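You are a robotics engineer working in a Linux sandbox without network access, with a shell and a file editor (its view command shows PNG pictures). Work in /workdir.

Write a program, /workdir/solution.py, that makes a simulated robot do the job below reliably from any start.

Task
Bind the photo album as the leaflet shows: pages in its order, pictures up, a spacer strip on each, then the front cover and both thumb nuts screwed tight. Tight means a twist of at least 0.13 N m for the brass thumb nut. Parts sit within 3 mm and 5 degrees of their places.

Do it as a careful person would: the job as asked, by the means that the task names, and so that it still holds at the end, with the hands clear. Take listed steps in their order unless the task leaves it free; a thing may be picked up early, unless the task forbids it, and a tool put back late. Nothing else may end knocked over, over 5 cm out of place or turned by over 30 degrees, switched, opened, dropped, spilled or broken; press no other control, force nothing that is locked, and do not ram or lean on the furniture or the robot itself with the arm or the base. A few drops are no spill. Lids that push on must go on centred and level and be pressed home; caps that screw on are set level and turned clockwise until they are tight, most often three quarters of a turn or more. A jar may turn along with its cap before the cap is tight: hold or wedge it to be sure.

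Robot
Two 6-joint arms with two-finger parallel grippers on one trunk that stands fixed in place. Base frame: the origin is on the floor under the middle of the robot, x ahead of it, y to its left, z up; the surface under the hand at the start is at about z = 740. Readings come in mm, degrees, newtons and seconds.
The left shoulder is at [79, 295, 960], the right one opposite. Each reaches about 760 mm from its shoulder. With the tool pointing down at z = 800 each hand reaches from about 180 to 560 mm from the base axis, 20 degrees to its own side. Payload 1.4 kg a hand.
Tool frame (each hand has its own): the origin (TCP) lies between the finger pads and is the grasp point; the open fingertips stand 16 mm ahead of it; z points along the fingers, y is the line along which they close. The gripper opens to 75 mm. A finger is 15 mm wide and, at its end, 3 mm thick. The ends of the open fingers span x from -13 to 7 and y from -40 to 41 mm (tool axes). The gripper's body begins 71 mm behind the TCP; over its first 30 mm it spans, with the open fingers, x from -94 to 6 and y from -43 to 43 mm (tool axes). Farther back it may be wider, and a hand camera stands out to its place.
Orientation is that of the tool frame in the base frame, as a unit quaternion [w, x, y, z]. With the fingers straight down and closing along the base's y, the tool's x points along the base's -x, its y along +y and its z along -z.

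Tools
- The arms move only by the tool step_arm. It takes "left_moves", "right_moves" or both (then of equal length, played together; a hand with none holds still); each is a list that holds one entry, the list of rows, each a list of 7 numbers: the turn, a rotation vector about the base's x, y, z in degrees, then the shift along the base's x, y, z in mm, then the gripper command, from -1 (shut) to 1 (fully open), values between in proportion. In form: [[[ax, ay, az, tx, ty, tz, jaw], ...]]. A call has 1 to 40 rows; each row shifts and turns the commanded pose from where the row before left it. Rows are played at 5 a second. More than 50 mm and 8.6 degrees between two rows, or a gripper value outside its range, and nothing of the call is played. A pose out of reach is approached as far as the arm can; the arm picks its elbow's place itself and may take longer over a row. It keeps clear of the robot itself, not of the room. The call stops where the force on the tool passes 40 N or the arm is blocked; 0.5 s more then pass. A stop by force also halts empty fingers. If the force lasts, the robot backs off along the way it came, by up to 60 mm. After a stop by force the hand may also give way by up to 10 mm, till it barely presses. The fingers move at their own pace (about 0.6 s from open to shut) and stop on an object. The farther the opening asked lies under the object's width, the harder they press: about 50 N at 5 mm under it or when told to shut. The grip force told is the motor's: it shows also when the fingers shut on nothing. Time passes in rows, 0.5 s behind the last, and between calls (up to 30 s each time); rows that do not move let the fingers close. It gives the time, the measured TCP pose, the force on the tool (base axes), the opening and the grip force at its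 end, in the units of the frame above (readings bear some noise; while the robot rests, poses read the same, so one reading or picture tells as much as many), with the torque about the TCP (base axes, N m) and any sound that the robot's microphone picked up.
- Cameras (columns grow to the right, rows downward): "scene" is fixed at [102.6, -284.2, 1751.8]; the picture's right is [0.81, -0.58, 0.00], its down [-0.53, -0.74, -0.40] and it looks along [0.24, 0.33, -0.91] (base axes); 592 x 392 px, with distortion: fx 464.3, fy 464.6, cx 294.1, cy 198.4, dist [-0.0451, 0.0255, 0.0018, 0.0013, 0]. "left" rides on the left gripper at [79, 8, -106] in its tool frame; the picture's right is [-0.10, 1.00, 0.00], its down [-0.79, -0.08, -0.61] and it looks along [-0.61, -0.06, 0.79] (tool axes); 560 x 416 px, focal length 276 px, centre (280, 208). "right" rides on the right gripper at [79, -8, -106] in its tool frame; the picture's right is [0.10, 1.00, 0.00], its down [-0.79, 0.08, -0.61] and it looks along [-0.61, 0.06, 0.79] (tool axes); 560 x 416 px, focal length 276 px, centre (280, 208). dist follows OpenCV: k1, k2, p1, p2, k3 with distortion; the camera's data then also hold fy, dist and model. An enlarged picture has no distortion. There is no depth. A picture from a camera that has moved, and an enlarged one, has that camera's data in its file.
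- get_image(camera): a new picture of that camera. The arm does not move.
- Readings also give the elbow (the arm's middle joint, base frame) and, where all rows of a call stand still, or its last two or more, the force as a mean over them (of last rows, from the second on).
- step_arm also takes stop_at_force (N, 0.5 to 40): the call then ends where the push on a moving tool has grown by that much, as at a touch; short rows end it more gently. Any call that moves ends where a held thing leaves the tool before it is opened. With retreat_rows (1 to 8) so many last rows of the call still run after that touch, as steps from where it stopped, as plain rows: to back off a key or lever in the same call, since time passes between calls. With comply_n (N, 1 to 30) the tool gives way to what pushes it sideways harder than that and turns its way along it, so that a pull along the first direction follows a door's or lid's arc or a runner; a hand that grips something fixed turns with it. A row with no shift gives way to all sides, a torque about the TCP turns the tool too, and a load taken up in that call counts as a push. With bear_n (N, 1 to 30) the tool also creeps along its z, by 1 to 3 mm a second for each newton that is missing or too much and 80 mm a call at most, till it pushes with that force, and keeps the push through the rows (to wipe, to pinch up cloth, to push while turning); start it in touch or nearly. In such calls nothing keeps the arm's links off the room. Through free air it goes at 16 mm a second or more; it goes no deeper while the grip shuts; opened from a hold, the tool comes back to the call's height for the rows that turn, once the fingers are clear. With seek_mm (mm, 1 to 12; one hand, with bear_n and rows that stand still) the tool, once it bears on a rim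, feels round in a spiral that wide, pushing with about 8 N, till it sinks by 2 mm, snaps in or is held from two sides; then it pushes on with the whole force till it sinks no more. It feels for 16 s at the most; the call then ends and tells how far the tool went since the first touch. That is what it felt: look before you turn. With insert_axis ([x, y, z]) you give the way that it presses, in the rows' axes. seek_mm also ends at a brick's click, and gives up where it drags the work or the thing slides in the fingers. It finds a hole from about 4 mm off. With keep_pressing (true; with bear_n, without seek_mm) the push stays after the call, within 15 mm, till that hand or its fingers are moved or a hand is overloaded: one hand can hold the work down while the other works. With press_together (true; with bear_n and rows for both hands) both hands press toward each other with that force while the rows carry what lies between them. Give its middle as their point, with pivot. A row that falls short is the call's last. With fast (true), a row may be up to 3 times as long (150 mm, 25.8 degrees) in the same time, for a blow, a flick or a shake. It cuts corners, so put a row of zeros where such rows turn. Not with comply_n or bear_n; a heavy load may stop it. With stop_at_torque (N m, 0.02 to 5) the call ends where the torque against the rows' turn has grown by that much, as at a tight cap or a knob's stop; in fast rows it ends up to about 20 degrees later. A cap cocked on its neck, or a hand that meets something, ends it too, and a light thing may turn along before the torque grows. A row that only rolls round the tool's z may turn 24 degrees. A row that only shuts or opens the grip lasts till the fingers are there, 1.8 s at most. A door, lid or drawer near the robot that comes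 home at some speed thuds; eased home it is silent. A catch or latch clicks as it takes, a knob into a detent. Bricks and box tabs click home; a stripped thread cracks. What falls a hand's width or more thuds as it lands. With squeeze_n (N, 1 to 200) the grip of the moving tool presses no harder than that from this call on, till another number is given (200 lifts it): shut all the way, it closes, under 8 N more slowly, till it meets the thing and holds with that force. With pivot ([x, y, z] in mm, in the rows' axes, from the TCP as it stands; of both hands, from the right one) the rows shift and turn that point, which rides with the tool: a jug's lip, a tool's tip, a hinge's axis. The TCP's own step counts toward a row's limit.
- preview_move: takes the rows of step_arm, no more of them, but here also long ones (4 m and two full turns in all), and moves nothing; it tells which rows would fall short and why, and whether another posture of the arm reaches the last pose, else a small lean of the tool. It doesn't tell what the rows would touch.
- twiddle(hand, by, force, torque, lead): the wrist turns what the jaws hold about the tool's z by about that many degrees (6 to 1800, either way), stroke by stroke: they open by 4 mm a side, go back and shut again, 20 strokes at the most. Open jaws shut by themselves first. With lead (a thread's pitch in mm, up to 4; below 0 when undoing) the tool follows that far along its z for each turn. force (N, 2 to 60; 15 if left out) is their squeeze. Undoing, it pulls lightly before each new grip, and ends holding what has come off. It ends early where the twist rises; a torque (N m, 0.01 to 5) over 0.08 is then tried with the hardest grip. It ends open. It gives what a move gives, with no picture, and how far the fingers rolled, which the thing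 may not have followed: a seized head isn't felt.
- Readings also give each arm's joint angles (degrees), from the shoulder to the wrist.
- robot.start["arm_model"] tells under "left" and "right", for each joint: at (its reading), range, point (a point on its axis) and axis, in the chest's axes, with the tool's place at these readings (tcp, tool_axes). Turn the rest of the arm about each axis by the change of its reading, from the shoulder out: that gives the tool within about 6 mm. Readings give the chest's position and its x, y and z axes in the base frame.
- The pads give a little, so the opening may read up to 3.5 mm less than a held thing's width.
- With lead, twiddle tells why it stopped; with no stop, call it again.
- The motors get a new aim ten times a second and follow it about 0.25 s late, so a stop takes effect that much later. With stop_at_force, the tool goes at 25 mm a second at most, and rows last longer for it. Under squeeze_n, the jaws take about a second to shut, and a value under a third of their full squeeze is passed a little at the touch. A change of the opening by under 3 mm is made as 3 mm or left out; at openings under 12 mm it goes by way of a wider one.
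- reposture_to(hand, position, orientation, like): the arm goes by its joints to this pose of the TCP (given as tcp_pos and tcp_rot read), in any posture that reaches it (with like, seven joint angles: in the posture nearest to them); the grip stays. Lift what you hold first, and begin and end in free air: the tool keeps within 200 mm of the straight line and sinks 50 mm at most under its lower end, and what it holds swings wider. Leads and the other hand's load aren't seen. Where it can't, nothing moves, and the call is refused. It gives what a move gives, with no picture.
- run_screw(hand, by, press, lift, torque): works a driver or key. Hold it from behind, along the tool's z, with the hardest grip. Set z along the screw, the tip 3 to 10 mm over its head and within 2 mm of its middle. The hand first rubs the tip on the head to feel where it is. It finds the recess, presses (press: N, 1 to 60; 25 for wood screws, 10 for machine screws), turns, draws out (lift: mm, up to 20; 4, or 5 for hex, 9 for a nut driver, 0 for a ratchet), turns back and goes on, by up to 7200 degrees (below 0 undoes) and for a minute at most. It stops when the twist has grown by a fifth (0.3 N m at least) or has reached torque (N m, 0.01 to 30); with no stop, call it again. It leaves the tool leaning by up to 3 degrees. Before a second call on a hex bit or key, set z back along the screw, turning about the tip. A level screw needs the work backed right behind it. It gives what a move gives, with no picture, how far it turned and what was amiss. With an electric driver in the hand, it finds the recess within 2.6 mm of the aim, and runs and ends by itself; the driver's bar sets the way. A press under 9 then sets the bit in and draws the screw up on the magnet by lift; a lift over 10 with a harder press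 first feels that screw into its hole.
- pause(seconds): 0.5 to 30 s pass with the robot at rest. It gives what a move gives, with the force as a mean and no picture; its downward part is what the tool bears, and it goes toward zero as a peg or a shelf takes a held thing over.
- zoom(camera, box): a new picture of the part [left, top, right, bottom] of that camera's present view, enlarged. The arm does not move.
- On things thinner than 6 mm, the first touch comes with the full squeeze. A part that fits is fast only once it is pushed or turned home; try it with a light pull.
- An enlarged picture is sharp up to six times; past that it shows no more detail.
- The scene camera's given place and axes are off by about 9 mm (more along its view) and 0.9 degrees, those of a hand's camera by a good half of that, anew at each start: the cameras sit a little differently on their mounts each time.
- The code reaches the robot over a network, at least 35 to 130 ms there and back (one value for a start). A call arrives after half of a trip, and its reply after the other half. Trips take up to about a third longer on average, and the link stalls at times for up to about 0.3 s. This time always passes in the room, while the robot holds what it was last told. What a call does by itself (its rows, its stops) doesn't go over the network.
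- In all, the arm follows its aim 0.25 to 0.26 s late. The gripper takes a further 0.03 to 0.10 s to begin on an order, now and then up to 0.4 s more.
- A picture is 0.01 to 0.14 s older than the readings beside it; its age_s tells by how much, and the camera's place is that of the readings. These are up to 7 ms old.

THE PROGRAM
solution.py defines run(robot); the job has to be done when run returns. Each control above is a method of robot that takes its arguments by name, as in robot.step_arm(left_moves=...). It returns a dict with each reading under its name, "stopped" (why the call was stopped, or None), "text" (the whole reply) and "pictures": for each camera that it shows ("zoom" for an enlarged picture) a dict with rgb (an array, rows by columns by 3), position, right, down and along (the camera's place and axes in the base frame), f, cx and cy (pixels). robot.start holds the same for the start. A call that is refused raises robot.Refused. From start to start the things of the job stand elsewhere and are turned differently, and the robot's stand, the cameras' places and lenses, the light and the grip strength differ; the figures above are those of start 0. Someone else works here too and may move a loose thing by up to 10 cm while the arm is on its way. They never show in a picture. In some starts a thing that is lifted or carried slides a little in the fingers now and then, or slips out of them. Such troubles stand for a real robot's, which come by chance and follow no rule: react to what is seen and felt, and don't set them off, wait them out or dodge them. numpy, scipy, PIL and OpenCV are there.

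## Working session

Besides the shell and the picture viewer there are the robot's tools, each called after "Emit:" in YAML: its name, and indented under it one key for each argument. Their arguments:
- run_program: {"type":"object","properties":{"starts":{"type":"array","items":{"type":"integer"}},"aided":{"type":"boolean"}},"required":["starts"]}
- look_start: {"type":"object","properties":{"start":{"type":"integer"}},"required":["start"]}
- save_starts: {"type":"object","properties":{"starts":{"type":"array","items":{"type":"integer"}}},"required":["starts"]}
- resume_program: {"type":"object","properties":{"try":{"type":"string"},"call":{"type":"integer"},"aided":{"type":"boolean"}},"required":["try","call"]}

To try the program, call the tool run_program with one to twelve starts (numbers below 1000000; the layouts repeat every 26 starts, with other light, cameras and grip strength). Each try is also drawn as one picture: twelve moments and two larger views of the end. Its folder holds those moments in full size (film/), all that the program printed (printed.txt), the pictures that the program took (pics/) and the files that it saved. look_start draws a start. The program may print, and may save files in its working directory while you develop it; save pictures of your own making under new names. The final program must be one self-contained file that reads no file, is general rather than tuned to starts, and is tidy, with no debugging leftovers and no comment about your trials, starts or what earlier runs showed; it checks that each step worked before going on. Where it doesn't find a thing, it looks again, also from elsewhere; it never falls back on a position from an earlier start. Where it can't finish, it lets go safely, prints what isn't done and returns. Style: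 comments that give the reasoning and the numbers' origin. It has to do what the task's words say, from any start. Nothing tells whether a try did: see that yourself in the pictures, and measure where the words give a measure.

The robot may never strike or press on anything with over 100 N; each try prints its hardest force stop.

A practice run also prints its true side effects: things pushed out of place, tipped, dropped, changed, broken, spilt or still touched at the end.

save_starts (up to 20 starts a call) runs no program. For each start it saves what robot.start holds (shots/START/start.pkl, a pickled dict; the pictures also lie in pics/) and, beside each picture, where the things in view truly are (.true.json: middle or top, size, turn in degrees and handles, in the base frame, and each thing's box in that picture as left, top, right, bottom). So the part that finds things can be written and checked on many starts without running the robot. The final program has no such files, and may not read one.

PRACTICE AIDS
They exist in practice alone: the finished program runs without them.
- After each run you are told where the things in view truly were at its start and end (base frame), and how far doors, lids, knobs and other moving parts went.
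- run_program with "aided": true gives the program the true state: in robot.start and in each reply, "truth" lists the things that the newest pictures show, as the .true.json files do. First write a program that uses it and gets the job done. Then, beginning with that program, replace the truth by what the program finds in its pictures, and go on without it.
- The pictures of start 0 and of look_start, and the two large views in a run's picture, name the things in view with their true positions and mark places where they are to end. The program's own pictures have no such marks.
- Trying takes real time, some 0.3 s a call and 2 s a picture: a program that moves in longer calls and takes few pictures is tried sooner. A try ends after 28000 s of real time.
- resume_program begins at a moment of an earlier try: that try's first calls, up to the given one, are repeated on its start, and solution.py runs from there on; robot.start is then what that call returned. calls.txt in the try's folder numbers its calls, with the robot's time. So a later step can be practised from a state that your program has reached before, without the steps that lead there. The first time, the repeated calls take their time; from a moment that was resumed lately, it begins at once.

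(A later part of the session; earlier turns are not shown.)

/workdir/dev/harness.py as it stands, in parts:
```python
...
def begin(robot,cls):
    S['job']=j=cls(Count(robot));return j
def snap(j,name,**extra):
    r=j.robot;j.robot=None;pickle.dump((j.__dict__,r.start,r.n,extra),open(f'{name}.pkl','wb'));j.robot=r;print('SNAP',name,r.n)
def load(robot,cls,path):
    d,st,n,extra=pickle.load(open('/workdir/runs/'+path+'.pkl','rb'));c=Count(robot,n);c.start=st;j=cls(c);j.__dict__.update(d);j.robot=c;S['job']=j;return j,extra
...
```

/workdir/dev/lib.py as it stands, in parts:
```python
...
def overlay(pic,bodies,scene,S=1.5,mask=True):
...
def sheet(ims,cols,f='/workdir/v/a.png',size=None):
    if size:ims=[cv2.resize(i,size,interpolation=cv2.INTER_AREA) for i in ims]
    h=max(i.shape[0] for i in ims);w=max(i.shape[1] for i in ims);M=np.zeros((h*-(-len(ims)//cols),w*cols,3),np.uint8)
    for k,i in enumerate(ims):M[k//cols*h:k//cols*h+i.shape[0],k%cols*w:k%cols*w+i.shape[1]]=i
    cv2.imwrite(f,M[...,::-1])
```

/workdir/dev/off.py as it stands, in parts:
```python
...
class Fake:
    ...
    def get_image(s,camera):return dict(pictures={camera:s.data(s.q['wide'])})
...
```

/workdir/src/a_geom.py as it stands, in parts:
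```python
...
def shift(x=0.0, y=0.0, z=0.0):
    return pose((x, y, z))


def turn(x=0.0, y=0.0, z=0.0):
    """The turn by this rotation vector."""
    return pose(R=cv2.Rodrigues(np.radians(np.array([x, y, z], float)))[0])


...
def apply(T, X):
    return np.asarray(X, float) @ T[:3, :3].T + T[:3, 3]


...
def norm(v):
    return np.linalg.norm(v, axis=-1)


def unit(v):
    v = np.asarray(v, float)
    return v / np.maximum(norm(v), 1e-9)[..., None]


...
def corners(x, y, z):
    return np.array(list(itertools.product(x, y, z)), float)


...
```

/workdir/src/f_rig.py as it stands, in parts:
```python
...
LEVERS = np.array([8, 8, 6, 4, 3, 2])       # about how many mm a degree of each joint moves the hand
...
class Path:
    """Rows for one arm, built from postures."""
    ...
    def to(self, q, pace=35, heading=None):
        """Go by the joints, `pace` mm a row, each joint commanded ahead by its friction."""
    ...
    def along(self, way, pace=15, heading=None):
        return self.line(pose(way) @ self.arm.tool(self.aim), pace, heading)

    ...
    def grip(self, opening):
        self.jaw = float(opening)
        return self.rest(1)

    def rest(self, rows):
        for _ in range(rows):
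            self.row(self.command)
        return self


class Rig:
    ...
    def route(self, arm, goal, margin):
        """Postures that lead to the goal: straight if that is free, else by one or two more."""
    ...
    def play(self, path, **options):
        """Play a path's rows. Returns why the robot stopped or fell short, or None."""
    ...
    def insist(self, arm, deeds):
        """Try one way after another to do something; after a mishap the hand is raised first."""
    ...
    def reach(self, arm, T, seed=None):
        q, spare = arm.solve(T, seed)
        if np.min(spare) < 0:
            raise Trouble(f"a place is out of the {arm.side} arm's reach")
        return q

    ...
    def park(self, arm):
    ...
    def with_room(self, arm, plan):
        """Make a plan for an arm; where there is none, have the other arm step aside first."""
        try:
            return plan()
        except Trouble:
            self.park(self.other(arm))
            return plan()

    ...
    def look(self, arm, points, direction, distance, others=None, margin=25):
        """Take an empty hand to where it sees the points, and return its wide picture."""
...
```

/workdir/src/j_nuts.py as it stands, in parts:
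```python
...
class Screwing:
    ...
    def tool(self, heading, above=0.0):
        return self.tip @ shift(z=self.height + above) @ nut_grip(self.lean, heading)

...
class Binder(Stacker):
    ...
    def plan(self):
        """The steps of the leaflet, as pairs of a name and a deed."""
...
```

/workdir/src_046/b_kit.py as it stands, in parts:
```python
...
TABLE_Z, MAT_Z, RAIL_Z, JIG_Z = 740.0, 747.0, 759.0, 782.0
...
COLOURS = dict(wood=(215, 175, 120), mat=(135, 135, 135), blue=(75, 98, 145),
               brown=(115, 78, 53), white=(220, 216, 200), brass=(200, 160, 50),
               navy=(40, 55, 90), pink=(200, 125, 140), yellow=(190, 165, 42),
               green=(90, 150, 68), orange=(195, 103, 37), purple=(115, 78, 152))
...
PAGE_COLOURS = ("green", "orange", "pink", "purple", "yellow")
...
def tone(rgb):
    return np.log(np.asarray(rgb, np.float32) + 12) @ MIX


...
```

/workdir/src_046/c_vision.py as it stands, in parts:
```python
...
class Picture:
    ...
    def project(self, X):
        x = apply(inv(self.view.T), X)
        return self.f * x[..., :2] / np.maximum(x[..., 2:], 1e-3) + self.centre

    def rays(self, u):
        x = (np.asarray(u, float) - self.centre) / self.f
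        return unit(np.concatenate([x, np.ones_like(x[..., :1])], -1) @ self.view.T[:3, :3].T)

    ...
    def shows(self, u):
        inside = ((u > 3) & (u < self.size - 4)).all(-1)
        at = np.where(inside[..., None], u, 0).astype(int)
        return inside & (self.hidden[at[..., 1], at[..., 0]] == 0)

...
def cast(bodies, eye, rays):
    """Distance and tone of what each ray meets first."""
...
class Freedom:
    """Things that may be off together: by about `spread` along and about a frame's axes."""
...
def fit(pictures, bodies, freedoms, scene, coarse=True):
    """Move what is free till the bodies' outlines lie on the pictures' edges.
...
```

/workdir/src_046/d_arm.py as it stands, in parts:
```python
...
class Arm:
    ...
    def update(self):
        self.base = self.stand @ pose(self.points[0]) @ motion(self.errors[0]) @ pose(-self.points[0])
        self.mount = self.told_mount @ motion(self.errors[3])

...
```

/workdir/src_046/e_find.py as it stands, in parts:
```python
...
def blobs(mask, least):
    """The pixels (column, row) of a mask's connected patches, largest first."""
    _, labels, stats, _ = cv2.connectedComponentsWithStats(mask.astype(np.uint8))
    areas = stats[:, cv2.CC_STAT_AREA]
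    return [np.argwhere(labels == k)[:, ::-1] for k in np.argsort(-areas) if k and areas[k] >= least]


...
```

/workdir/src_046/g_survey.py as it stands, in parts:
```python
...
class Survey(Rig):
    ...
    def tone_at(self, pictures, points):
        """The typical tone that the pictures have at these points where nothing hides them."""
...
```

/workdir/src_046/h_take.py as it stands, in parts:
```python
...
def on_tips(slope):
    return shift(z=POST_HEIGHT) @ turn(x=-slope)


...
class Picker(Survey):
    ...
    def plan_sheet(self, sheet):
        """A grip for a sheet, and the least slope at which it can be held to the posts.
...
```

View /workdir/runs/047_start141/film.png

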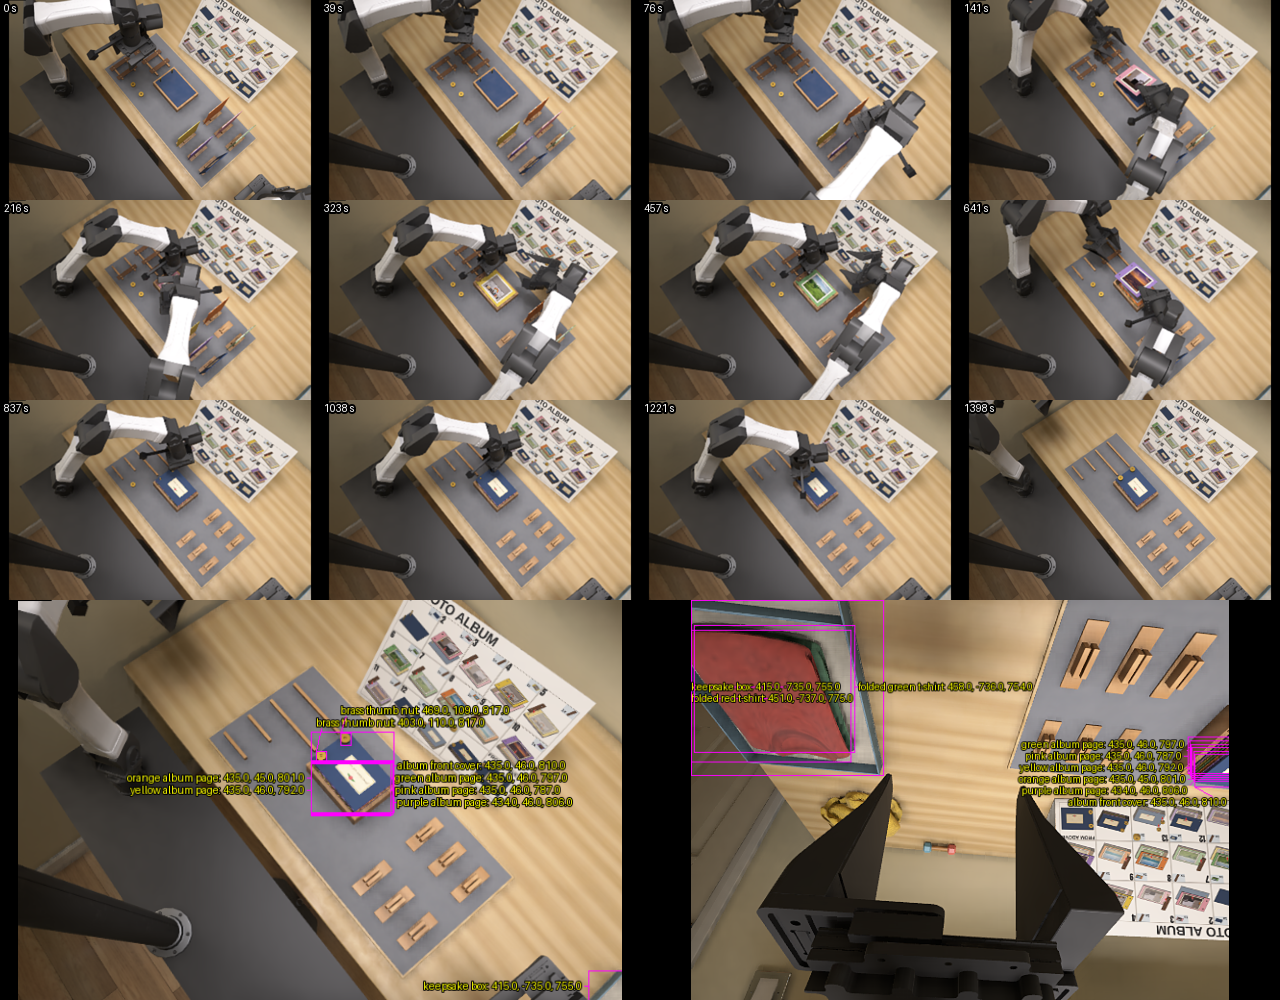

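```bash
cd /workdir; cat > dev/drop.py <<'E'
import sys; sys.path.insert(0,'/workdir/dev')
from harness import *
def drop(j,sheet,rng,frac=None):
    """practice only: take a sheet and open the fingers somewhere on the way"""
    arm=j.right;grip,slope=j.plan_sheet(sheet);j.insist(arm,[partial(j.take_sheet,sheet,grip)]*3)
    goal=j.reach(arm,j.album.T@on_tips(slope)@shift(z=34)@inv(arm.load_in_hand))
    path=Path(arm);Q=[arm.aim]
    for q in j.with_room(arm,lambda:j.route(arm,goal,15)):Q+=list(np.linspace(Q[-1],q,int(norm((q-Q[-1])*LEVERS)/12)+2)[1:])
    frac=rng.uniform(0,1)**1.8*0.9+0.04 if frac is None else frac
    n=max(1,int(frac*len(Q)))
    for q in Q[n%3 or 3:n+1:3]:path.to(q,45)
    path.jaw=14.;path.to(Q[min(n+2,len(Q)-1)],45).rest(4)
    arm.load=None;j.play(path);print('DROP',sheet.name,round(frac,2),arm.tool()[:3,3])
    return grip,slope
def tr(j,sheet):
    T=[t for t in j.robot.get_image(camera='scene').get('truth',[]) if (sheet.colour+' album' if sheet.colour!='navy' else 'front cover') in t['name']]
    return T[0] if T else None
E
cat > solution.py <<'E'
import sys; sys.path.insert(0,'/workdir/dev')
from drop import *
ZONE=corners((-190,130),(-380,20),[780])
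@guarded
def run(robot):
    j=begin(robot,Binder);j.plan();j.park(j.left);rng=np.random.default_rng(int(abs(robot.start['right_tcp_pos'][0])*10));snap(j,'0')
    for c in ('pink','yellow','green','orange','purple','navy'):
        s=j.sheets[c];drop(j,s,rng);j.play(Path(j.right).along((0,-10,30)).grip(75));j.park(j.right);t=tr(j,s);print(t);snap(j,'d'+c)
        P=[]
        for arm,d in((j.right,(-0.3,-0.5,1)),(j.right,(-0.7,0,1)),(j.left,(0,0.7,1)),(j.left,(-0.6,0.4,1))):
            if arm is j.left and len(P)==2:j.park(j.right)
            P.append(j.look(arm,ZONE,d,350))
        pickle.dump((P,j.scene,s,t),open(f'p{c}.pkl','wb'));j.park(j.left)
E
```

```text
(no output)
```

Emit:
run_program:
  starts: [0,2,4,15]
  aided: true

```text
start 0: the program ran to its end; ended at 482 s after 191 calls; force stops 0; side effects: none; picture: runs/049_start0/film.png
truly, at the start (base frame, mm): pink album page middle [480.0, -216.0, 826.0], turned 90.0 degrees; brown spacer strip middle [455.0, 300.0, 760.0], turned -90.0 degrees; yellow album page middle [330.0, -146.0, 826.0], turned 90.0 degrees; brown spacer strip middle [455.0, 240.0, 760.0], turned -90.0 degrees; green album page middle [480.0, -286.0, 826.0], turned 90.0 degrees; brown spacer strip middle [455.0, 180.0, 760.0], turned -90.0 degrees; orange album page middle [480.0, -146.0, 826.0], turned 90.0 degrees; brown spacer strip middle [320.0, 305.0, 760.0], turned -90.0 degrees; purple album page middle [330.0, -216.0, 826.0], turned 90.0 degrees; brown spacer strip middle [320.0, 250.0, 760.0], turned -90.0 degrees; album front cover middle [330.0, -290.0, 826.0], turned -51.0 degrees; brass thumb nut middle [304.0, 193.0, 752.0], turned 75.0 degrees; brass thumb nut middle [293.0,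 138.0, 752.0], turned -109.0 degrees; album back cover middle [435.0, 45.0, 802.0], turned -90.0 degrees; bookbinding project board middle [405.0, 0.0, 762.0], turned -90.0 degrees; keepsake box middle [415.0, -735.0, 755.0], turned -90.0 degrees
truly, at the end (base frame, mm): pink album page middle [467.0, -235.0, 775.0], turned -90.0 degrees; brown spacer strip middle [455.0, 300.0, 760.0], turned -90.0 degrees; yellow album page middle [367.0, 104.0, 789.0], turned -104.0 degrees; brown spacer strip middle [455.0, 240.0, 760.0], turned -90.0 degrees; green album page middle [442.0, -303.0, 768.0], turned 94.0 degrees; brown spacer strip middle [455.0, 180.0, 760.0], turned -90.0 degrees; orange album page middle [536.0, 72.0, 766.0], turned 80.0 degrees; brown spacer strip middle [320.0, 305.0, 760.0], turned -90.0 degrees; purple album page middle [573.0, 23.0, 759.0], turned -95.0 degrees; brown spacer strip middle [320.0, 250.0, 760.0], turned -90.0 degrees; album front cover middle [394.0, -105.0, 775.0], turned -107.0 degrees; brass thumb nut middle [304.0, 193.0, 752.0], turned 75.0 degrees; brass thumb nut middle [293.0, 138.0, 752.0], turned -109.0 degrees; folded red t-shirt middle [450.0, -737.0, 775.0], turned -89.0 degrees; keepsake box middle [415.0, -735.0, 755.0], turned -90.0 degrees; folded green t-shirt middle [458.0, -736.0, 754.0], turned -91.0 degrees

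start 2: the program ran to its end; ended at 492 s after 190 calls; force stops 0; side effects: album yellow on the floor; picture: runs/049_start2/film.png
truly, at the start (base frame, mm): pink album page middle [580.0, -215.0, 826.0], turned 90.0 degrees; brown spacer strip middle [555.0, 300.0, 760.0], turned -90.0 degrees; yellow album page middle [430.0, -146.0, 826.0], turned 90.0 degrees; brown spacer strip middle [555.0, 240.0, 760.0], turned -90.0 degrees; green album page middle [580.0, -285.0, 826.0], turned 90.0 degrees; brown spacer strip middle [555.0, 180.0, 760.0], turned -90.0 degrees; orange album page middle [580.0, -145.0, 826.0], turned 90.0 degrees; brown spacer strip middle [420.0, 305.0, 760.0], turned -90.0 degrees; purple album page middle [430.0, -216.0, 826.0], turned 90.0 degrees; brown spacer strip middle [420.0, 250.0, 760.0], turned -90.0 degrees; album front cover middle [430.0, -290.0, 826.0], turned -50.0 degrees; brass thumb nut middle [405.0, 185.0, 752.0], turned 90.0 degrees; brass thumb nut middle [405.0, 125.0, 752.0], turned 90.0 degrees; keepsake box middle [515.0, -735.0, 755.0], turned -90.0 degrees
truly, at the end (base frame, mm): pink album page middle [520.0, -179.0, 776.0], turned 146.0 degrees; brown spacer strip middle [555.0, 300.0, 760.0], turned -90.0 degrees; yellow album page middle [136.0, -236.0, 35.0], turned -21.0 degrees; brown spacer strip middle [555.0, 240.0, 760.0], turned -90.0 degrees; green album page middle [674.0, -230.0, 749.0], turned 64.0 degrees; brown spacer strip middle [555.0, 180.0, 760.0], turned -90.0 degrees; orange album page middle [602.0, 83.0, 788.0], turned -96.0 degrees; brown spacer strip middle [420.0, 305.0, 760.0], turned -90.0 degrees; purple album page middle [467.0, -150.0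, 774.0], turned -55.0 degrees; brown spacer strip middle [420.0, 250.0, 760.0], turned -90.0 degrees; album front cover middle [481.0, -125.0, 772.0], turned -138.0 degrees; brass thumb nut middle [405.0, 185.0, 752.0], turned 90.0 degrees; brass thumb nut middle [405.0, 125.0, 752.0], turned 90.0 degrees

start 4: the program ran to its end; ended at 289 s after 127 calls; force stops 0; side effects: none; picture: runs/049_start4/film.png
truly, at the start (base frame, mm): pink album page middle [530.0, -216.0, 826.0], turned 90.0 degrees; brown spacer strip middle [505.0, 300.0, 760.0], turned -90.0 degrees; yellow album page middle [380.0, -146.0, 826.0], turned 90.0 degrees; brown spacer strip middle [505.0, 240.0, 760.0], turned -90.0 degrees; green album page middle [530.0, -286.0, 826.0], turned 90.0 degrees; brown spacer strip middle [505.0, 180.0, 760.0], turned -90.0 degrees; orange album page middle [530.0, -146.0, 826.0], turned 90.0 degrees; brown spacer strip middle [370.0, 305.0, 760.0], turned -90.0 degrees; purple album page middle [380.0, -216.0, 826.0], turned 90.0 degrees; brown spacer strip middle [370.0, 250.0, 760.0], turned -90.0 degrees; album front cover middle [380.0, -290.0, 826.0], turned -48.0 degrees; brass thumb nut middle [355.0, 185.0, 752.0], turned 90.0 degrees; brass thumb nut middle [373.0, 125.0, 752.0], turned 110.0 degrees; album back cover middle [485.0, 45.0, 802.0], turned -90.0 degrees; bookbinding project board middle [455.0, 0.0, 762.0], turned -90.0 degrees; keepsake box middle [465.0, -735.0, 755.0], turned -90.0 degrees
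truly, at the end (base frame, mm): pink album page middle [518.0, -171.0, 817.0], turned 90.0 degrees; brown spacer strip middle [505.0, 300.0, 760.0], turned -90.0 degrees; yellow album page middle [400.0, -10.0, 774.0], turned -93.0 degrees; brown spacer strip middle [505.0, 240.0, 760.0], turned -90.0 degrees; green album page middle [508.0, -176.0, 817.0], turned 90.0 degrees; brown spacer strip middle [505.0, 180.0, 760.0], turned -90.0 degrees; orange album page middle [530.0, -145.0, 826.0], turned 90.0 degrees; brown spacer strip middle [370.0, 305.0, 760.0], turned -90.0 degrees; purple album page middle [380.0, -216.0, 826.0], turned 90.0 degrees; brown spacer strip middle [370.0, 250.0, 760.0], turned -90.0 degrees; album front cover middle [380.0, -290.0, 826.0], turned -51.0 degrees; brass thumb nut middle [355.0, 185.0, 752.0], turned 90.0 degrees; brass thumb nut middle [373.0, 125.0, 752.0], turned 110.0 degrees; bookbinding project board middle [455.0, 0.0, 762.0], turned -90.0 degrees; album back cover middle [485.0, 45.0, 802.0], turned -90.0 degrees; photo album leaflet middle [799.0, 33.0, 873.0], turned -89.0 degrees
FAILED Lost('the orange page is not between the fingers')

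start 15: the program ran to its end; ended at 461 s after 189 calls; force stops 0; side effects: none; picture: runs/049_start15/film.png
truly, at the start (base frame, mm): pink album page middle [530.0, -165.0, 826.0], turned 90.0 degrees; brown spacer strip middle [505.0, 350.0, 760.0], turned -90.0 degrees; yellow album page middle [380.0, -96.0, 826.0], turned 90.0 degrees; brown spacer strip middle [505.0, 290.0, 760.0], turned -90.0 degrees; green album page middle [530.0, -235.0, 826.0], turned 90.0 degrees; brown spacer strip middle [505.0, 230.0, 760.0], turned -90.0 degrees; orange album page middle [530.0, -95.0, 826.0], turned 90.0 degrees; brown spacer strip middle [370.0, 355.0, 760.0], turned -90.0 degrees; purple album page middle [380.0, -166.0, 826.0], turned 90.0 degrees; brown spacer strip middle [370.0, 300.0, 760.0], turned -90.0 degrees; album front cover middle [380.0, -240.0, 826.0], turned -50.0 degrees; brass thumb nut middle [355.0, 235.0, 752.0], turned 90.0 degrees; brass thumb nut middle [355.0, 175.0, 752.0], turned 90.0 degrees; album back cover middle [485.0, 95.0, 802.0], turned -90.0 degrees; bookbinding project board middle [455.0, 50.0, 762.0], turned -90.0 degrees; keepsake box middle [465.0, -685.0, 755.0], turned -90.0 degrees
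truly, at the end (base frame, mm): pink album page middle [601.0, 122.0, 766.0], turned 2.0 degrees; brown spacer strip middle [504.0, 350.0, 760.0], turned -90.0 degrees; yellow album page middle [416.0, 170.0, 785.0], turned 72.0 degrees; brown spacer strip middle [505.0, 290.0, 760.0], turned -90.0 degrees; green album page middle [598.0, 178.0, 833.0], turned -3.0 degrees; brown spacer strip middle [505.0, 230.0, 761.0], turned -90.0 degrees; orange album page middle [609.0, 270.0, 753.0], turned -91.0 degrees; brown spacer strip middle [370.0, 355.0, 760.0], turned -90.0 degrees; purple album page middle [404.0, -93.0, 770.0], turned -94.0 degrees; brown spacer strip middle [370.0, 300.0, 760.0], turned -90.0 degrees; album front cover middle [395.0, -280.0, 762.0], turned -93.0 degrees; brass thumb nut middle [355.0, 235.0, 752.0], turned 90.0 degrees; brass thumb nut middle [355.0, 175.0, 752.0], turned 90.0 degrees; keepsake box middle [465.0, -685.0, 755.0], turned -90.0 degrees; folded red t-shirt middle [501.0, -687.0, 775.0], turned -89.0 degrees; folded green t-shirt middle [508.0, -686.0, 754.0], turned -91.0 degrees
```

```bash
cd /workdir; cp sol_047.py solution.py; for s in 0 2 4 15; do grep -A1 DROP runs/049_start$s/log.txt | grep -v '^--' | paste - - | sed -E "s/\{'name[^[]*//; s/'size': \[[^]]*\], //; s/DROP //; s/ +/ /g" ; done | cut -c1-150; cd dev; python - <<'E'
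from lib import *
import glob
ims=[]
for s in (0,2,4,15):
    for c in ('pink','yellow','green','orange','purple','navy'):
        try:P,scene,sh,t=pickle.load(open(f'/workdir/runs/049_start{s}/p{c}.pkl','rb'))
        except FileNotFoundError:continue
        if c in('yellow','navy') or (s==4 and c=='green'):ims+=[p.rgb[:260] for p in P[1:]]
sheet(ims,3,size=(448,208))
E
```

```text
pink page 0.1 [ -1.29 -263.44 994.85]	[468.0, -239.0, 804.0], 'yaw': -90.0, 'tilt': 48, 'foot_top_z': [747.0, 862.0]}
yellow page 0.64 [-41.7 -26.37 932.06]	[368.0, 104.0, 789.0], 'yaw': -104.0, 'tilt': 50, 'foot_top_z': [747.0, 832.0]}
green page 0.08 [ 0.26 -306.61 997.35]	[462.0, -301.0, 776.0], 'yaw': 93.0, 'tilt': 180, 'foot_top_z': [773.0, 779.0]}
orange page 0.48 [ 24.82 -39.76 1029.69]	[509.0, 79.0, 779.0], 'yaw': 83.0, 'tilt': 142, 'foot_top_z': [745.0, 814.0]}
purple page 0.82 [-10.45 -49.84 919.9 ]	[573.0, 23.0, 759.0], 'yaw': -94.0, 'tilt': 19, 'foot_top_z': [740.0, 779.0]}
front cover 0.5 [ -29.61 -119.69 983.31]	[394.0, -105.0, 775.0], 'yaw': -107.0, 'tilt': 13, 'foot_top_z': [754.0, 797.0]}
pink page 0.37 [ -16.77 -259.07 1058.61]	[554.0, -185.0, 833.0], 'yaw': 117.0, 'tilt': 121, 'foot_top_z': [756.0, 910.0]}
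yellow page 0.27 [-102.54 -52.61 970.88]	[133.0, -230.0, 37.0], 'yaw': -20.0, 'tilt': 156, 'foot_top_z': [-3.0, 76.0]}
green page 0.25 [ 33.98 -319.49 1078.92]	[674.0, -230.0, 749.0], 'yaw': 64.0, 'tilt': 175, 'foot_top_z': [739.0, 759.0]}
orange page 0.88 [ -6.52 -38.22 907.49]	[602.0, 83.0, 788.0], 'yaw': -96.0, 'tilt': 48, 'foot_top_z': [747.0, 829.0]}
purple page 0.12 [ -97.37 -178.36 940.49]	[472.0, -144.0, 774.0], 'yaw': -61.0, 'tilt': 2, 'foot_top_z': [769.0, 780.0]}
front cover 0.29 [ -34.3 -218.43 1000.67]	[481.0, -125.0, 772.0], 'yaw': -138.0, 'tilt': 14, 'foot_top_z': [750.0, 795.0]}
pink page 0.08 [ 3.97 -256.63 979.47]	[517.0, -173.0, 816.0], 'yaw': 90.0, 'tilt': 112, 'foot_top_z': [746.0, 886.0]}
yellow page 0.26 [-57.23 -67.03 965.3 ]	[400.0, -10.0, 774.0], 'yaw': -93.0, 'tilt': 28, 'foot_top_z': [747.0, 801.0]}
green page 0.15 [ -12.79 -263.16 1038.83]	[507.0, -177.0, 820.0], 'yaw': 90.0, 'tilt': 113, 'foot_top_z': [750.0, 890.0]}
pink page 0.67 [ 25.13 -86.88 988.71]	[587.0, 87.0, 769.0], 'yaw': 17.0, 'tilt': 160, 'foot_top_z': [737.0, 801.0]}
yellow page 0.47 [ -42.95 1.12 1036.94]	[417.0, 169.0, 785.0], 'yaw': 72.0, 'tilt': 133, 'foot_top_z': [745.0, 825.0]}
green page 0.85 [ 13.28 -53.17 923.4 ]	[569.0, 114.0, 791.0], 'yaw': -95.0, 'tilt': 24, 'foot_top_z': [754.0, 828.0]}
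orange page 0.68 [ 17.09 -37.33 940.89]	[627.0, 129.0, 772.0], 'yaw': -80.0, 'tilt': 22, 'foot_top_z': [741.0, 802.0]}
purple page 0.18 [ -98.55 -146.25 944.8 ]	[404.0, -93.0, 770.0], 'yaw': -94.0, 'tilt': 21, 'foot_top_z': [747.0, 793.0]}
front cover 0.06 [-102.58 -290.84 930.35]	[395.0, -280.0, 762.0], 'yaw': -93.0, 'tilt': 16, 'foot_top_z': [740.0, 784.0]}
```

View /workdir/v/a.png

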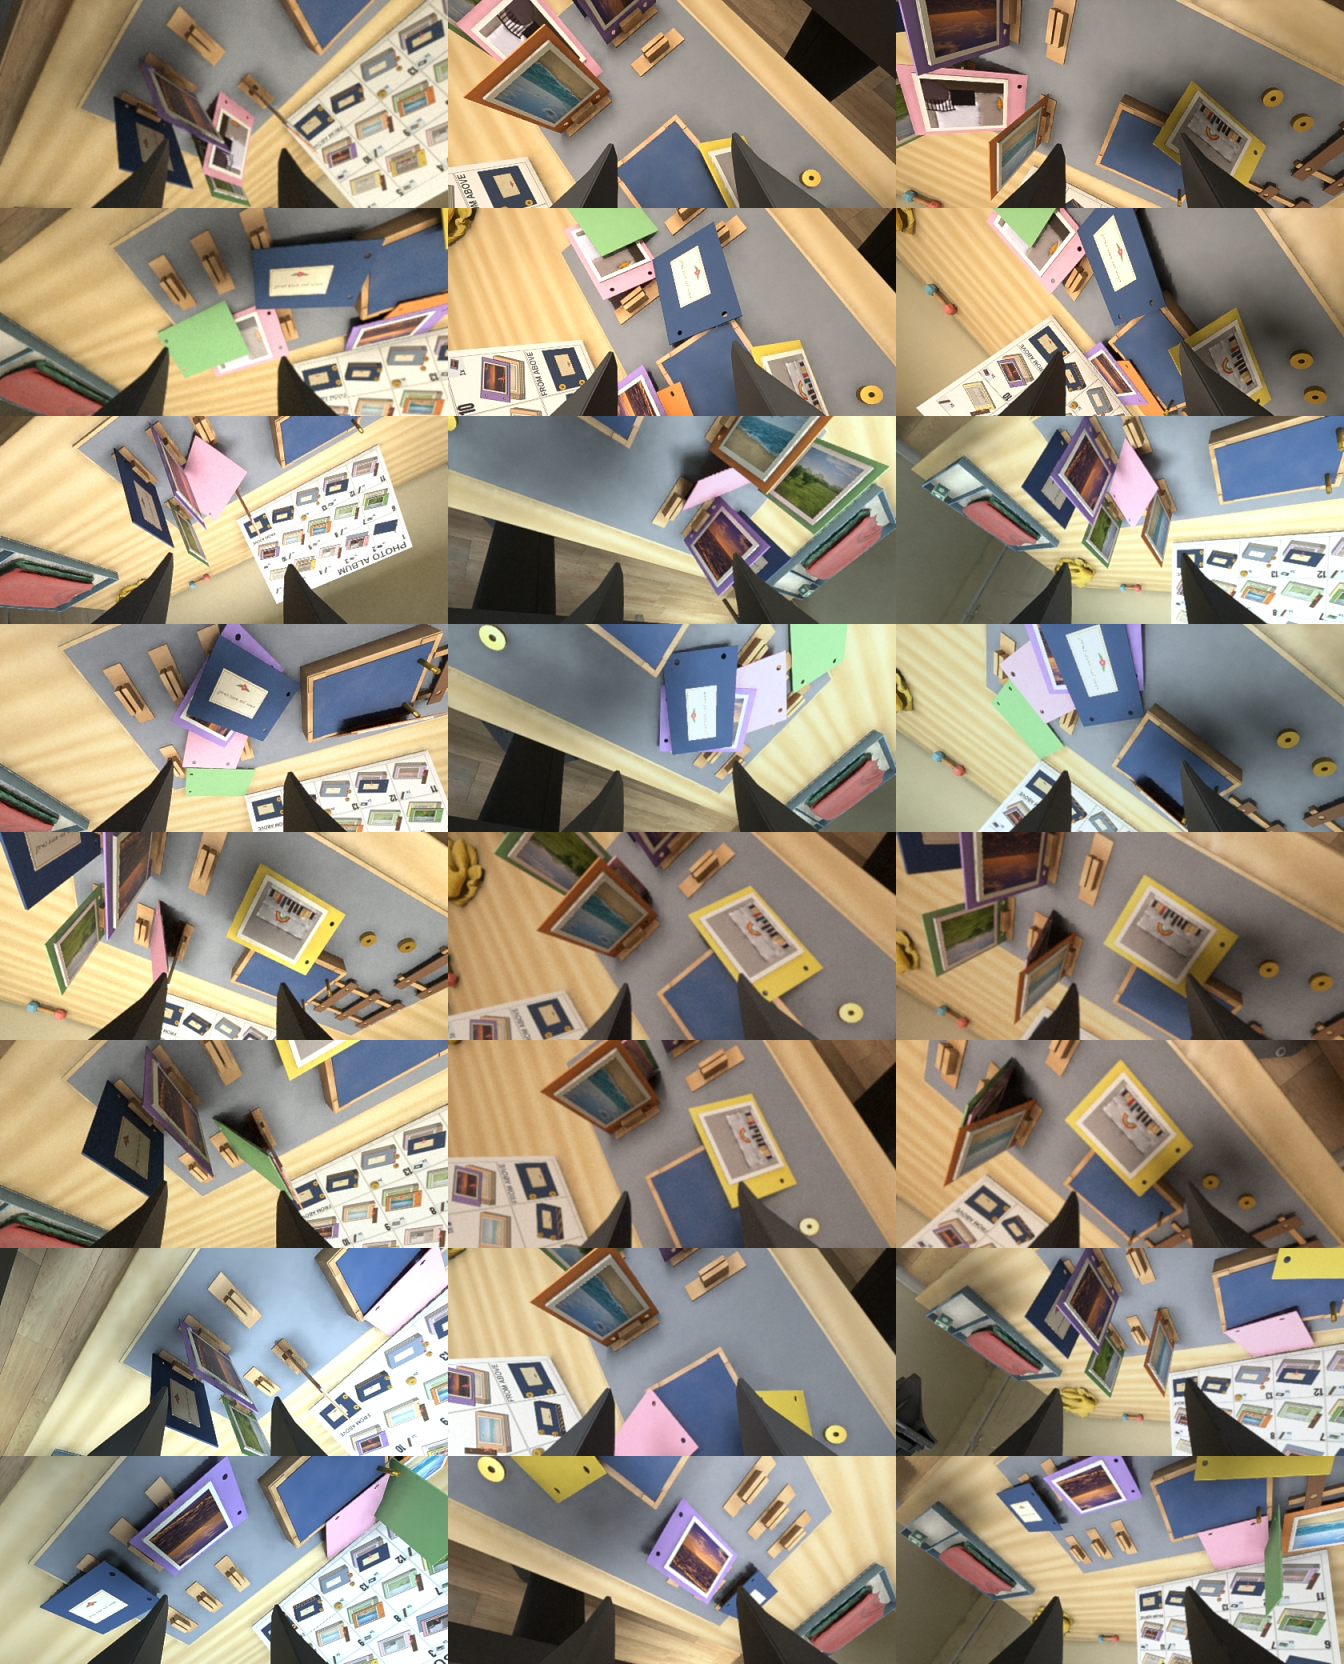

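```bash
cd /workdir; cat > src/j_fall.py <<'E'


# ---------------------------------------------------------------- a sheet that has fallen
# It comes to lie any way round, leaning on a rack, the jig or another sheet. One hand pinches
# it by a raised edge; then the hands pass it on till the right one has it by its free end.

MIDDLE = shift(0, -64, 1)       # of a sheet
HALF = np.array([53, 75])       # its size


def patches_of(picture, colour, cast_of_light):
    """The pixels whose hue is nearer to a sheet's colour than to that of anything else."""
    hues = (tone(cv2.GaussianBlur(picture.rgb, (0, 0), 0.7)) - cast_of_light)[..., 1:]
    # Lamplight makes card look paler; shade deepens the hue of wood.
    palette = [(name, depth) for name in PAGE_COLOURS + ("navy",) for depth in (0.65 + 0.3 * (name == "orange"), 1.1)]
    palette += [("wood", depth) for depth in (0, 0.5, 1, 1.4, 1.8)] + [("brown", 1), ("brown", 1.4)]
    nearest = cdist(hues.reshape(-1, 2), [depth * tone(COLOURS[name])[1:] for name, depth in palette]).argmin(1)
    return np.array([name == colour for name, _ in palette])[nearest].reshape(hues.shape[:2])
E
git -C /workdir status >/dev/null 2>&1; mv src/j_nuts.py src/k_nuts.py; cd dev; cat > fd.py <<'E'
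from lib import *
import lib
CASES=[(s,c) for s in (0,2,4,15) for c in ('pink','yellow','green','orange','purple','navy') if s!=4 or c in('pink','yellow','green')]
def case(s,c):
    P,scene,sh,t=pickle.load(open(f'/workdir/runs/049_start{s}/p{c}.pkl','rb'))
    j=Binder.__new__(Binder);j.__dict__.update(pickle.load(open(f'/workdir/runs/049_start{s}/d{c}.pkl','rb'))[0])
    return j,P,j.sheets[c],t
def light(j,p):
    mat=j.tone_at([p], corners(range(-175, 120, 12), range(-370, 285, 12), [MAT_Z]));return mat-tone(COLOURS['mat'])
E
python - <<'E'
from fd import *
ims=[]
for s,c in ((0,'navy'),(2,'navy'),(4,'yellow'),(15,'navy')):
    j,P,sh,t=case(s,c)
    for p in P[1:]:
        im=(p.rgb.mean(-1,keepdims=True)*np.ones(3)*.5).astype(np.uint8)
        for n in PAGE_COLOURS+('navy',):im[patches_of(p,n,light(j,p))&(p.hidden==0)]=COLOURS[n] if n!='navy' else (0,80,255)
        ims.append(im[:260])
sheet(ims,3,size=(448,208))
E
```

```text
(no output)
```

View /workdir/v/a.png

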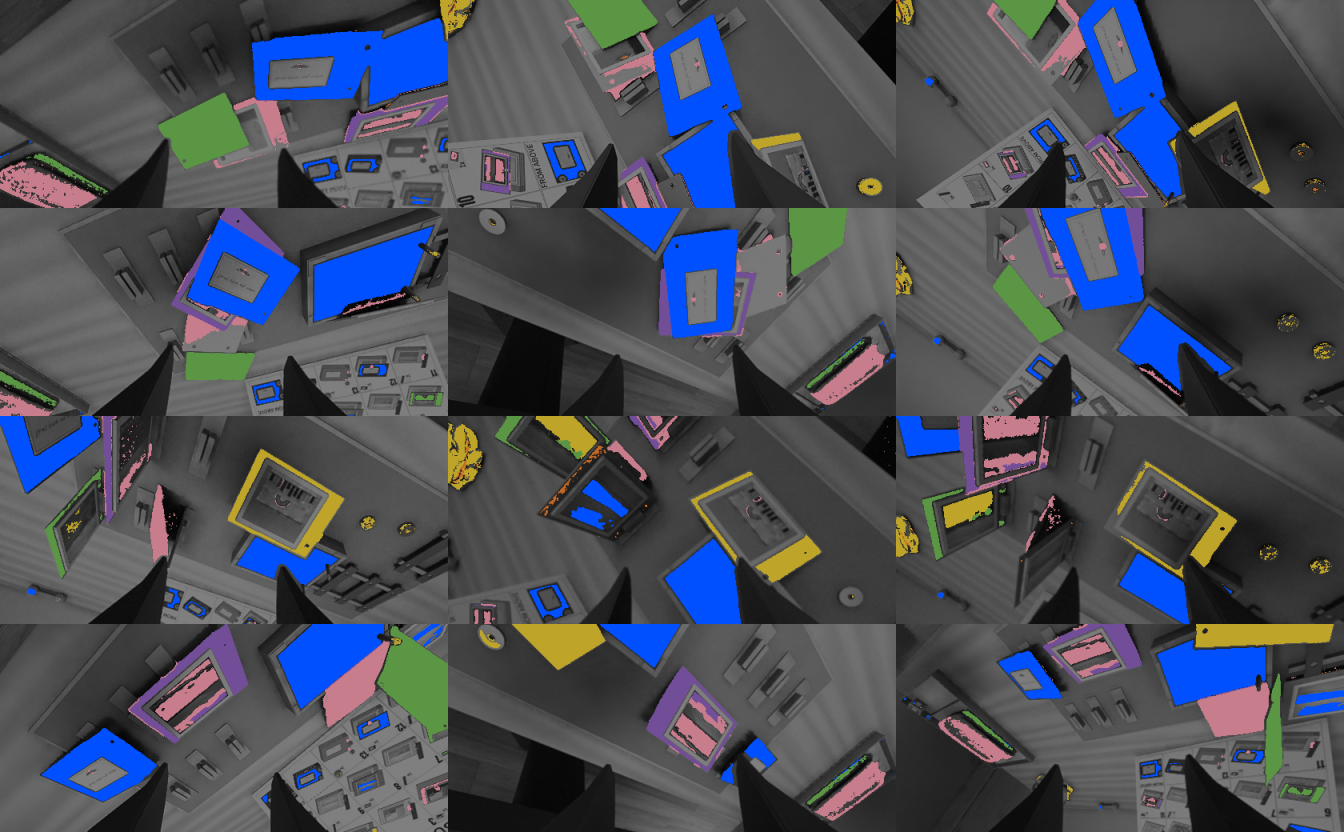

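```bash
cd /workdir; cat > src/j_fall.py <<'E'


# ---------------------------------------------------------------- a sheet that has fallen
# It comes to lie any way round, leaning on a rack, the jig or another sheet. One hand pinches
# it by a raised edge; then the hands pass it on till the right one has it by its free end.

MIDDLE, HALF = shift(0, -64, 1), np.array([53, 75])     # a sheet's middle and half size

# The directions of the sheets' hues, from and to, and their least depth: lamplight pales
# them, but yellow and orange have to be told from wood.
HUES = dict(pink=(-28, 35, 0.2), orange=(45, 74, 1.6), yellow=(76, 110, 1.15),
            green=(115, 175, 0.5), navy=(-145, -90, 0.5), purple=(-85, -28, 0.4))


def patches_of(picture, colour, cast_of_light):
    """The pixels that have the hue of a sheet."""
    hue = (tone(cv2.GaussianBlur(picture.rgb, (0, 0), 0.7)) - cast_of_light)[..., 1:]
    first, last, depth = HUES[colour]
    direction = np.degrees(np.arctan2(hue[..., 1], hue[..., 0]))
    return (direction > first) & (direction < last) & (norm(hue) > depth)


class Sighting:
    """What every second pixel of a picture tells about a missing sheet."""

    def __init__(self, picture, colour, scene, cast_of_light):
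        self.picture, self.eye = picture, picture.view.T[:3, 3]
        self.patches = patches_of(picture, colour, cast_of_light)[::2, ::2]
        self.pixels = 2.0 * np.moveaxis(np.indices(self.patches.shape)[::-1], 0, -1)
        self.shown = picture.shows(self.pixels)
        depth, tones = cast(scene, self.eye, picture.rays(self.pixels.reshape(-1, 2)))
        self.depth = depth.reshape(self.shown.shape).astype(np.float32)
        # Photos, the leaflet and the back cover may have the same hue, so they count for little.
        alike = cdist(tones, tone([COLOURS["white"], COLOURS["blue" if colour == "navy" else "white"]])).min(1) < 0.01
        self.counts = (self.patches * self.shown * np.where(alike, 0.2, 1).reshape(self.shown.shape)).astype(np.float32)

    def support(self, poses):
        """How much of a plain sheet at each pose is seen in its hue, less how much of its margin is not."""
        X = corners(np.linspace(-50, 50, 9), np.linspace(-72, 72, 12), [0])
        margin = (abs(X[:, :2]) > HALF - 4).any(1)
        X = X @ np.swapaxes(poses[:, :3, :3], 1, 2) + poses[:, None, :3, 3]
        u = (self.picture.project(X) / 2).astype(np.float32)
        other = (self.shown & ~self.patches).astype(np.float32)
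        good, bad = (cv2.remap(image, u, None, cv2.INTER_LINEAR) for image in (self.counts, other))
        seen = cv2.remap(self.depth, u, None, cv2.INTER_NEAREST) > norm(X - self.eye) - 4
        facing = abs((poses[:, :3, 2] * unit(poses[:, :3, 3] - self.eye)).sum(1))
        return facing * (seen * (good - 0.5 * margin * bad)).mean(1)


def guess_sheet(sightings):
    """The pose of a sheet's middle that the pictures support best, and that support."""
    def poses(x):
        T = np.tile(np.eye(4), (x.shape[1], 1, 1))
        T[:, :3, :3] = Rotation.from_euler("ZXY", x[3:].T, degrees=True).as_matrix()
        T[:, :3, 3] = x[:3].T
        T[:, 2, 3] += abs(T[:, 2, :2]) @ HALF       # x[2] is the height of its lowest corner
        return T

    ranges = [(-230, 230), (-470, 250), (TABLE_Z, 815), (-90, 90), (-100, 100), (-100, 100)]
    best = min((differential_evolution(lambda x: -sum(each.support(poses(x)) for each in sightings), ranges,
                                       popsize=40, maxiter=120, seed=seed, polish=False, vectorized=True,
                                       updating="deferred") for seed in range(3)), key=lambda result: result.fun)
    return poses(best.x[:, None])[0], -best.fun
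E
cd dev; cat > fd1.py <<'E'
from fd import *
from multiprocessing import Pool
A={0:(435,45),2:(535,45),4:(485,45),15:(485,95)}
def one(sc):
    s,c=sc;j,P,sh,t=case(s,c);t0=time.time()
    S=[Sighting(p,c,j.scene,light(j,p)) for p in P];T,sup=guess_sheet(S);sh.T=T@inv(MIDDLE)
    each=np.array([x.support(T[None])[0] for x in S])
    print(s,c,round(sup,2),each,(T[:3,3]+(*A[s],0)-t['centre']).round(),round(np.degrees(np.arccos(abs(T[2,2])))),min(t['tilt'],180-t['tilt']),round(time.time()-t0,1),flush=True)
    return overlay(P[each.argmax()],[sh],j.scene,1)[:300]
if __name__=='__main__':
    import os;print(os.cpu_count())
    with Pool(2) as p:ims=p.map(one,CASES)
    sheet(ims,4,size=(374,200))
E
OMP_NUM_THREADS=1 python fd1.py
```

```text
2
0 orange 0.71 [0.11 0.08 0.41 0.11] [ 7.  1. -8.] 35 38 4.2
0 pink 0.7 [0.21 0.15 0.15 0.19] [ 2. -1. -3.] 46 48 5.2
0 purple 0.5 [0.1  0.1  0.23 0.08] [ 7.  0. -7.] 11 19 4.7
0 yellow 0.25 [0.   0.   0.03 0.22] [ 5.  2. -7.] 46 50 6.0
0 navy 2.05 [0.41 0.54 0.6  0.5 ] [ 0. -0. -1.] 12 13 3.3
0 green 1.89 [0.71 0.46 0.31 0.41] [-0. -1. -2.] 1 0 4.2
2 pink 1.05 [0.74 0.28 0.03 0.  ] [-3. -2.  1.] 59 59 4.1
2 orange 0.05 [0.   0.02 0.03 0.  ] [-73.  61.  25.] 42 48 5.8
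2 yellow 0.18 [ 0.   -0.01 -0.02  0.21] [ 556. -195.  820.] 71 24 5.0
2 purple 1.32 [0.4  0.29 0.22 0.42] [-1.  0. -1.] 3 2 4.0
2 green 1.27 [0.65 0.48 0.   0.14] [ 2. -1. -3.] 5 5 3.8
2 navy 2.32 [0.4  0.64 0.71 0.57] [ 2. -1. -4.] 17 14 3.2
4 pink 0.87 [ 0.69  0.14  0.04 -0.  ] [ 2.  0. -2.] 66 68 4.3
15 pink 1.07 [0.37 0.27 0.   0.44] [ 3. -1. -2.] 18 20 4.9
4 yellow 1.02 [0.11 0.36 0.22 0.34] [ 1.  2. -3.] 28 28 5.8
15 yellow 0.28 [ 0.   -0.    0.    0.28] [ 223. -544.  102.] 53 47 5.2
4 green 0.74 [ 0.62  0.14 -0.02 -0.01] [ 5.  3. -5.] 64 67 4.6
15 orange 0.04 [ 0.   -0.    0.04 -0.  ] [-45.  66.  12.] 33 22 3.3
15 green 0.18 [0.04 0.03 0.   0.11] [  7.   4. -11.] 24 24 6.1
15 purple 0.75 [0.28 0.12 0.14 0.21] [-0.  0. -1.] 21 21 5.0
15 navy 1.43 [0.64 0.43 0.12 0.24] [-1. -0. -2.] 15 16 3.3
```

```bash
cd /workdir/dev; python - <<'E'
from fd import *
ims=[]
for s in (0,2,15):
    j,P,sh,t=case(s,'navy')
    S=[Sighting(p,'navy',j.scene,light(j,p)) for p in P];T,sup=guess_sheet(S)
    best=(0,)
    for V in (turn(),turn(x=180),turn(y=180),turn(z=180)):
        sh.T=T@V@inv(MIDDLE)
        if sh.T[2,2]<0:continue
        r=fit(P,[sh],[Freedom(sh,(3,3,3,2,2,2),T)],j.scene)[0]
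        if r>best[0]:best=(r,sh.T)
    sh.T=best[1]
    for p in P:
        G=np.stack(np.meshgrid(np.arange(-60,60,.25),np.arange(-145,20,.25),3.,indexing='ij'),-1)[:,:,0]
        im=cv2.remap(p.rgb,p.project(apply(sh.T,G)).astype(np.float32),None,cv2.INTER_LINEAR)
        g=im[60:420,60:540,0].astype(float);m=g>(np.percentile(g,30)+np.percentile(g,90))/2
        b=blobs(m,1000)
        if b:
            f=np.zeros(m.shape,np.uint8);cv2.fillConvexPoly(f,cv2.convexHull(b[0].astype(np.int32)),1)
            xs=np.flatnonzero(f.sum(1)>f.sum(1).max()/2);ys=np.flatnonzero(f.sum(0)>f.sum(0).max()/2)
            print(s,round(best[0],2),(xs[[0,-1]]+60)*.25-60,(ys[[0,-1]]+60)*.25-145)
E
```

```text
0 0.95 [-24.25  23.25] [-116.5  -35. ]
0 0.95 [-23.   25.5] [-116.75  -35.  ]
0 0.95 [-23.5  24. ] [-117.5   -35.75]
0 0.95 [-24.5   23.75] [-116.75  -35.75]
2 0.93 [-24.25  22.75] [-116.25  -34.5 ]
2 0.93 [-23.25  23.75] [-116.5   -35.25]
2 0.93 [-22.75  25.  ] [-117.5  -35.5]
2 0.93 [-24.    23.75] [-117.25  -36.  ]
15 0.97 [-23.5  23. ] [-116.75  -35.75]
15 0.97 [-23.25  24.25] [-118.25  -35.75]
15 0.97 [ 5.5  24.25] [-122.  -35.]
15 0.97 [-23.75  24.  ] [-119.  -35.]
```

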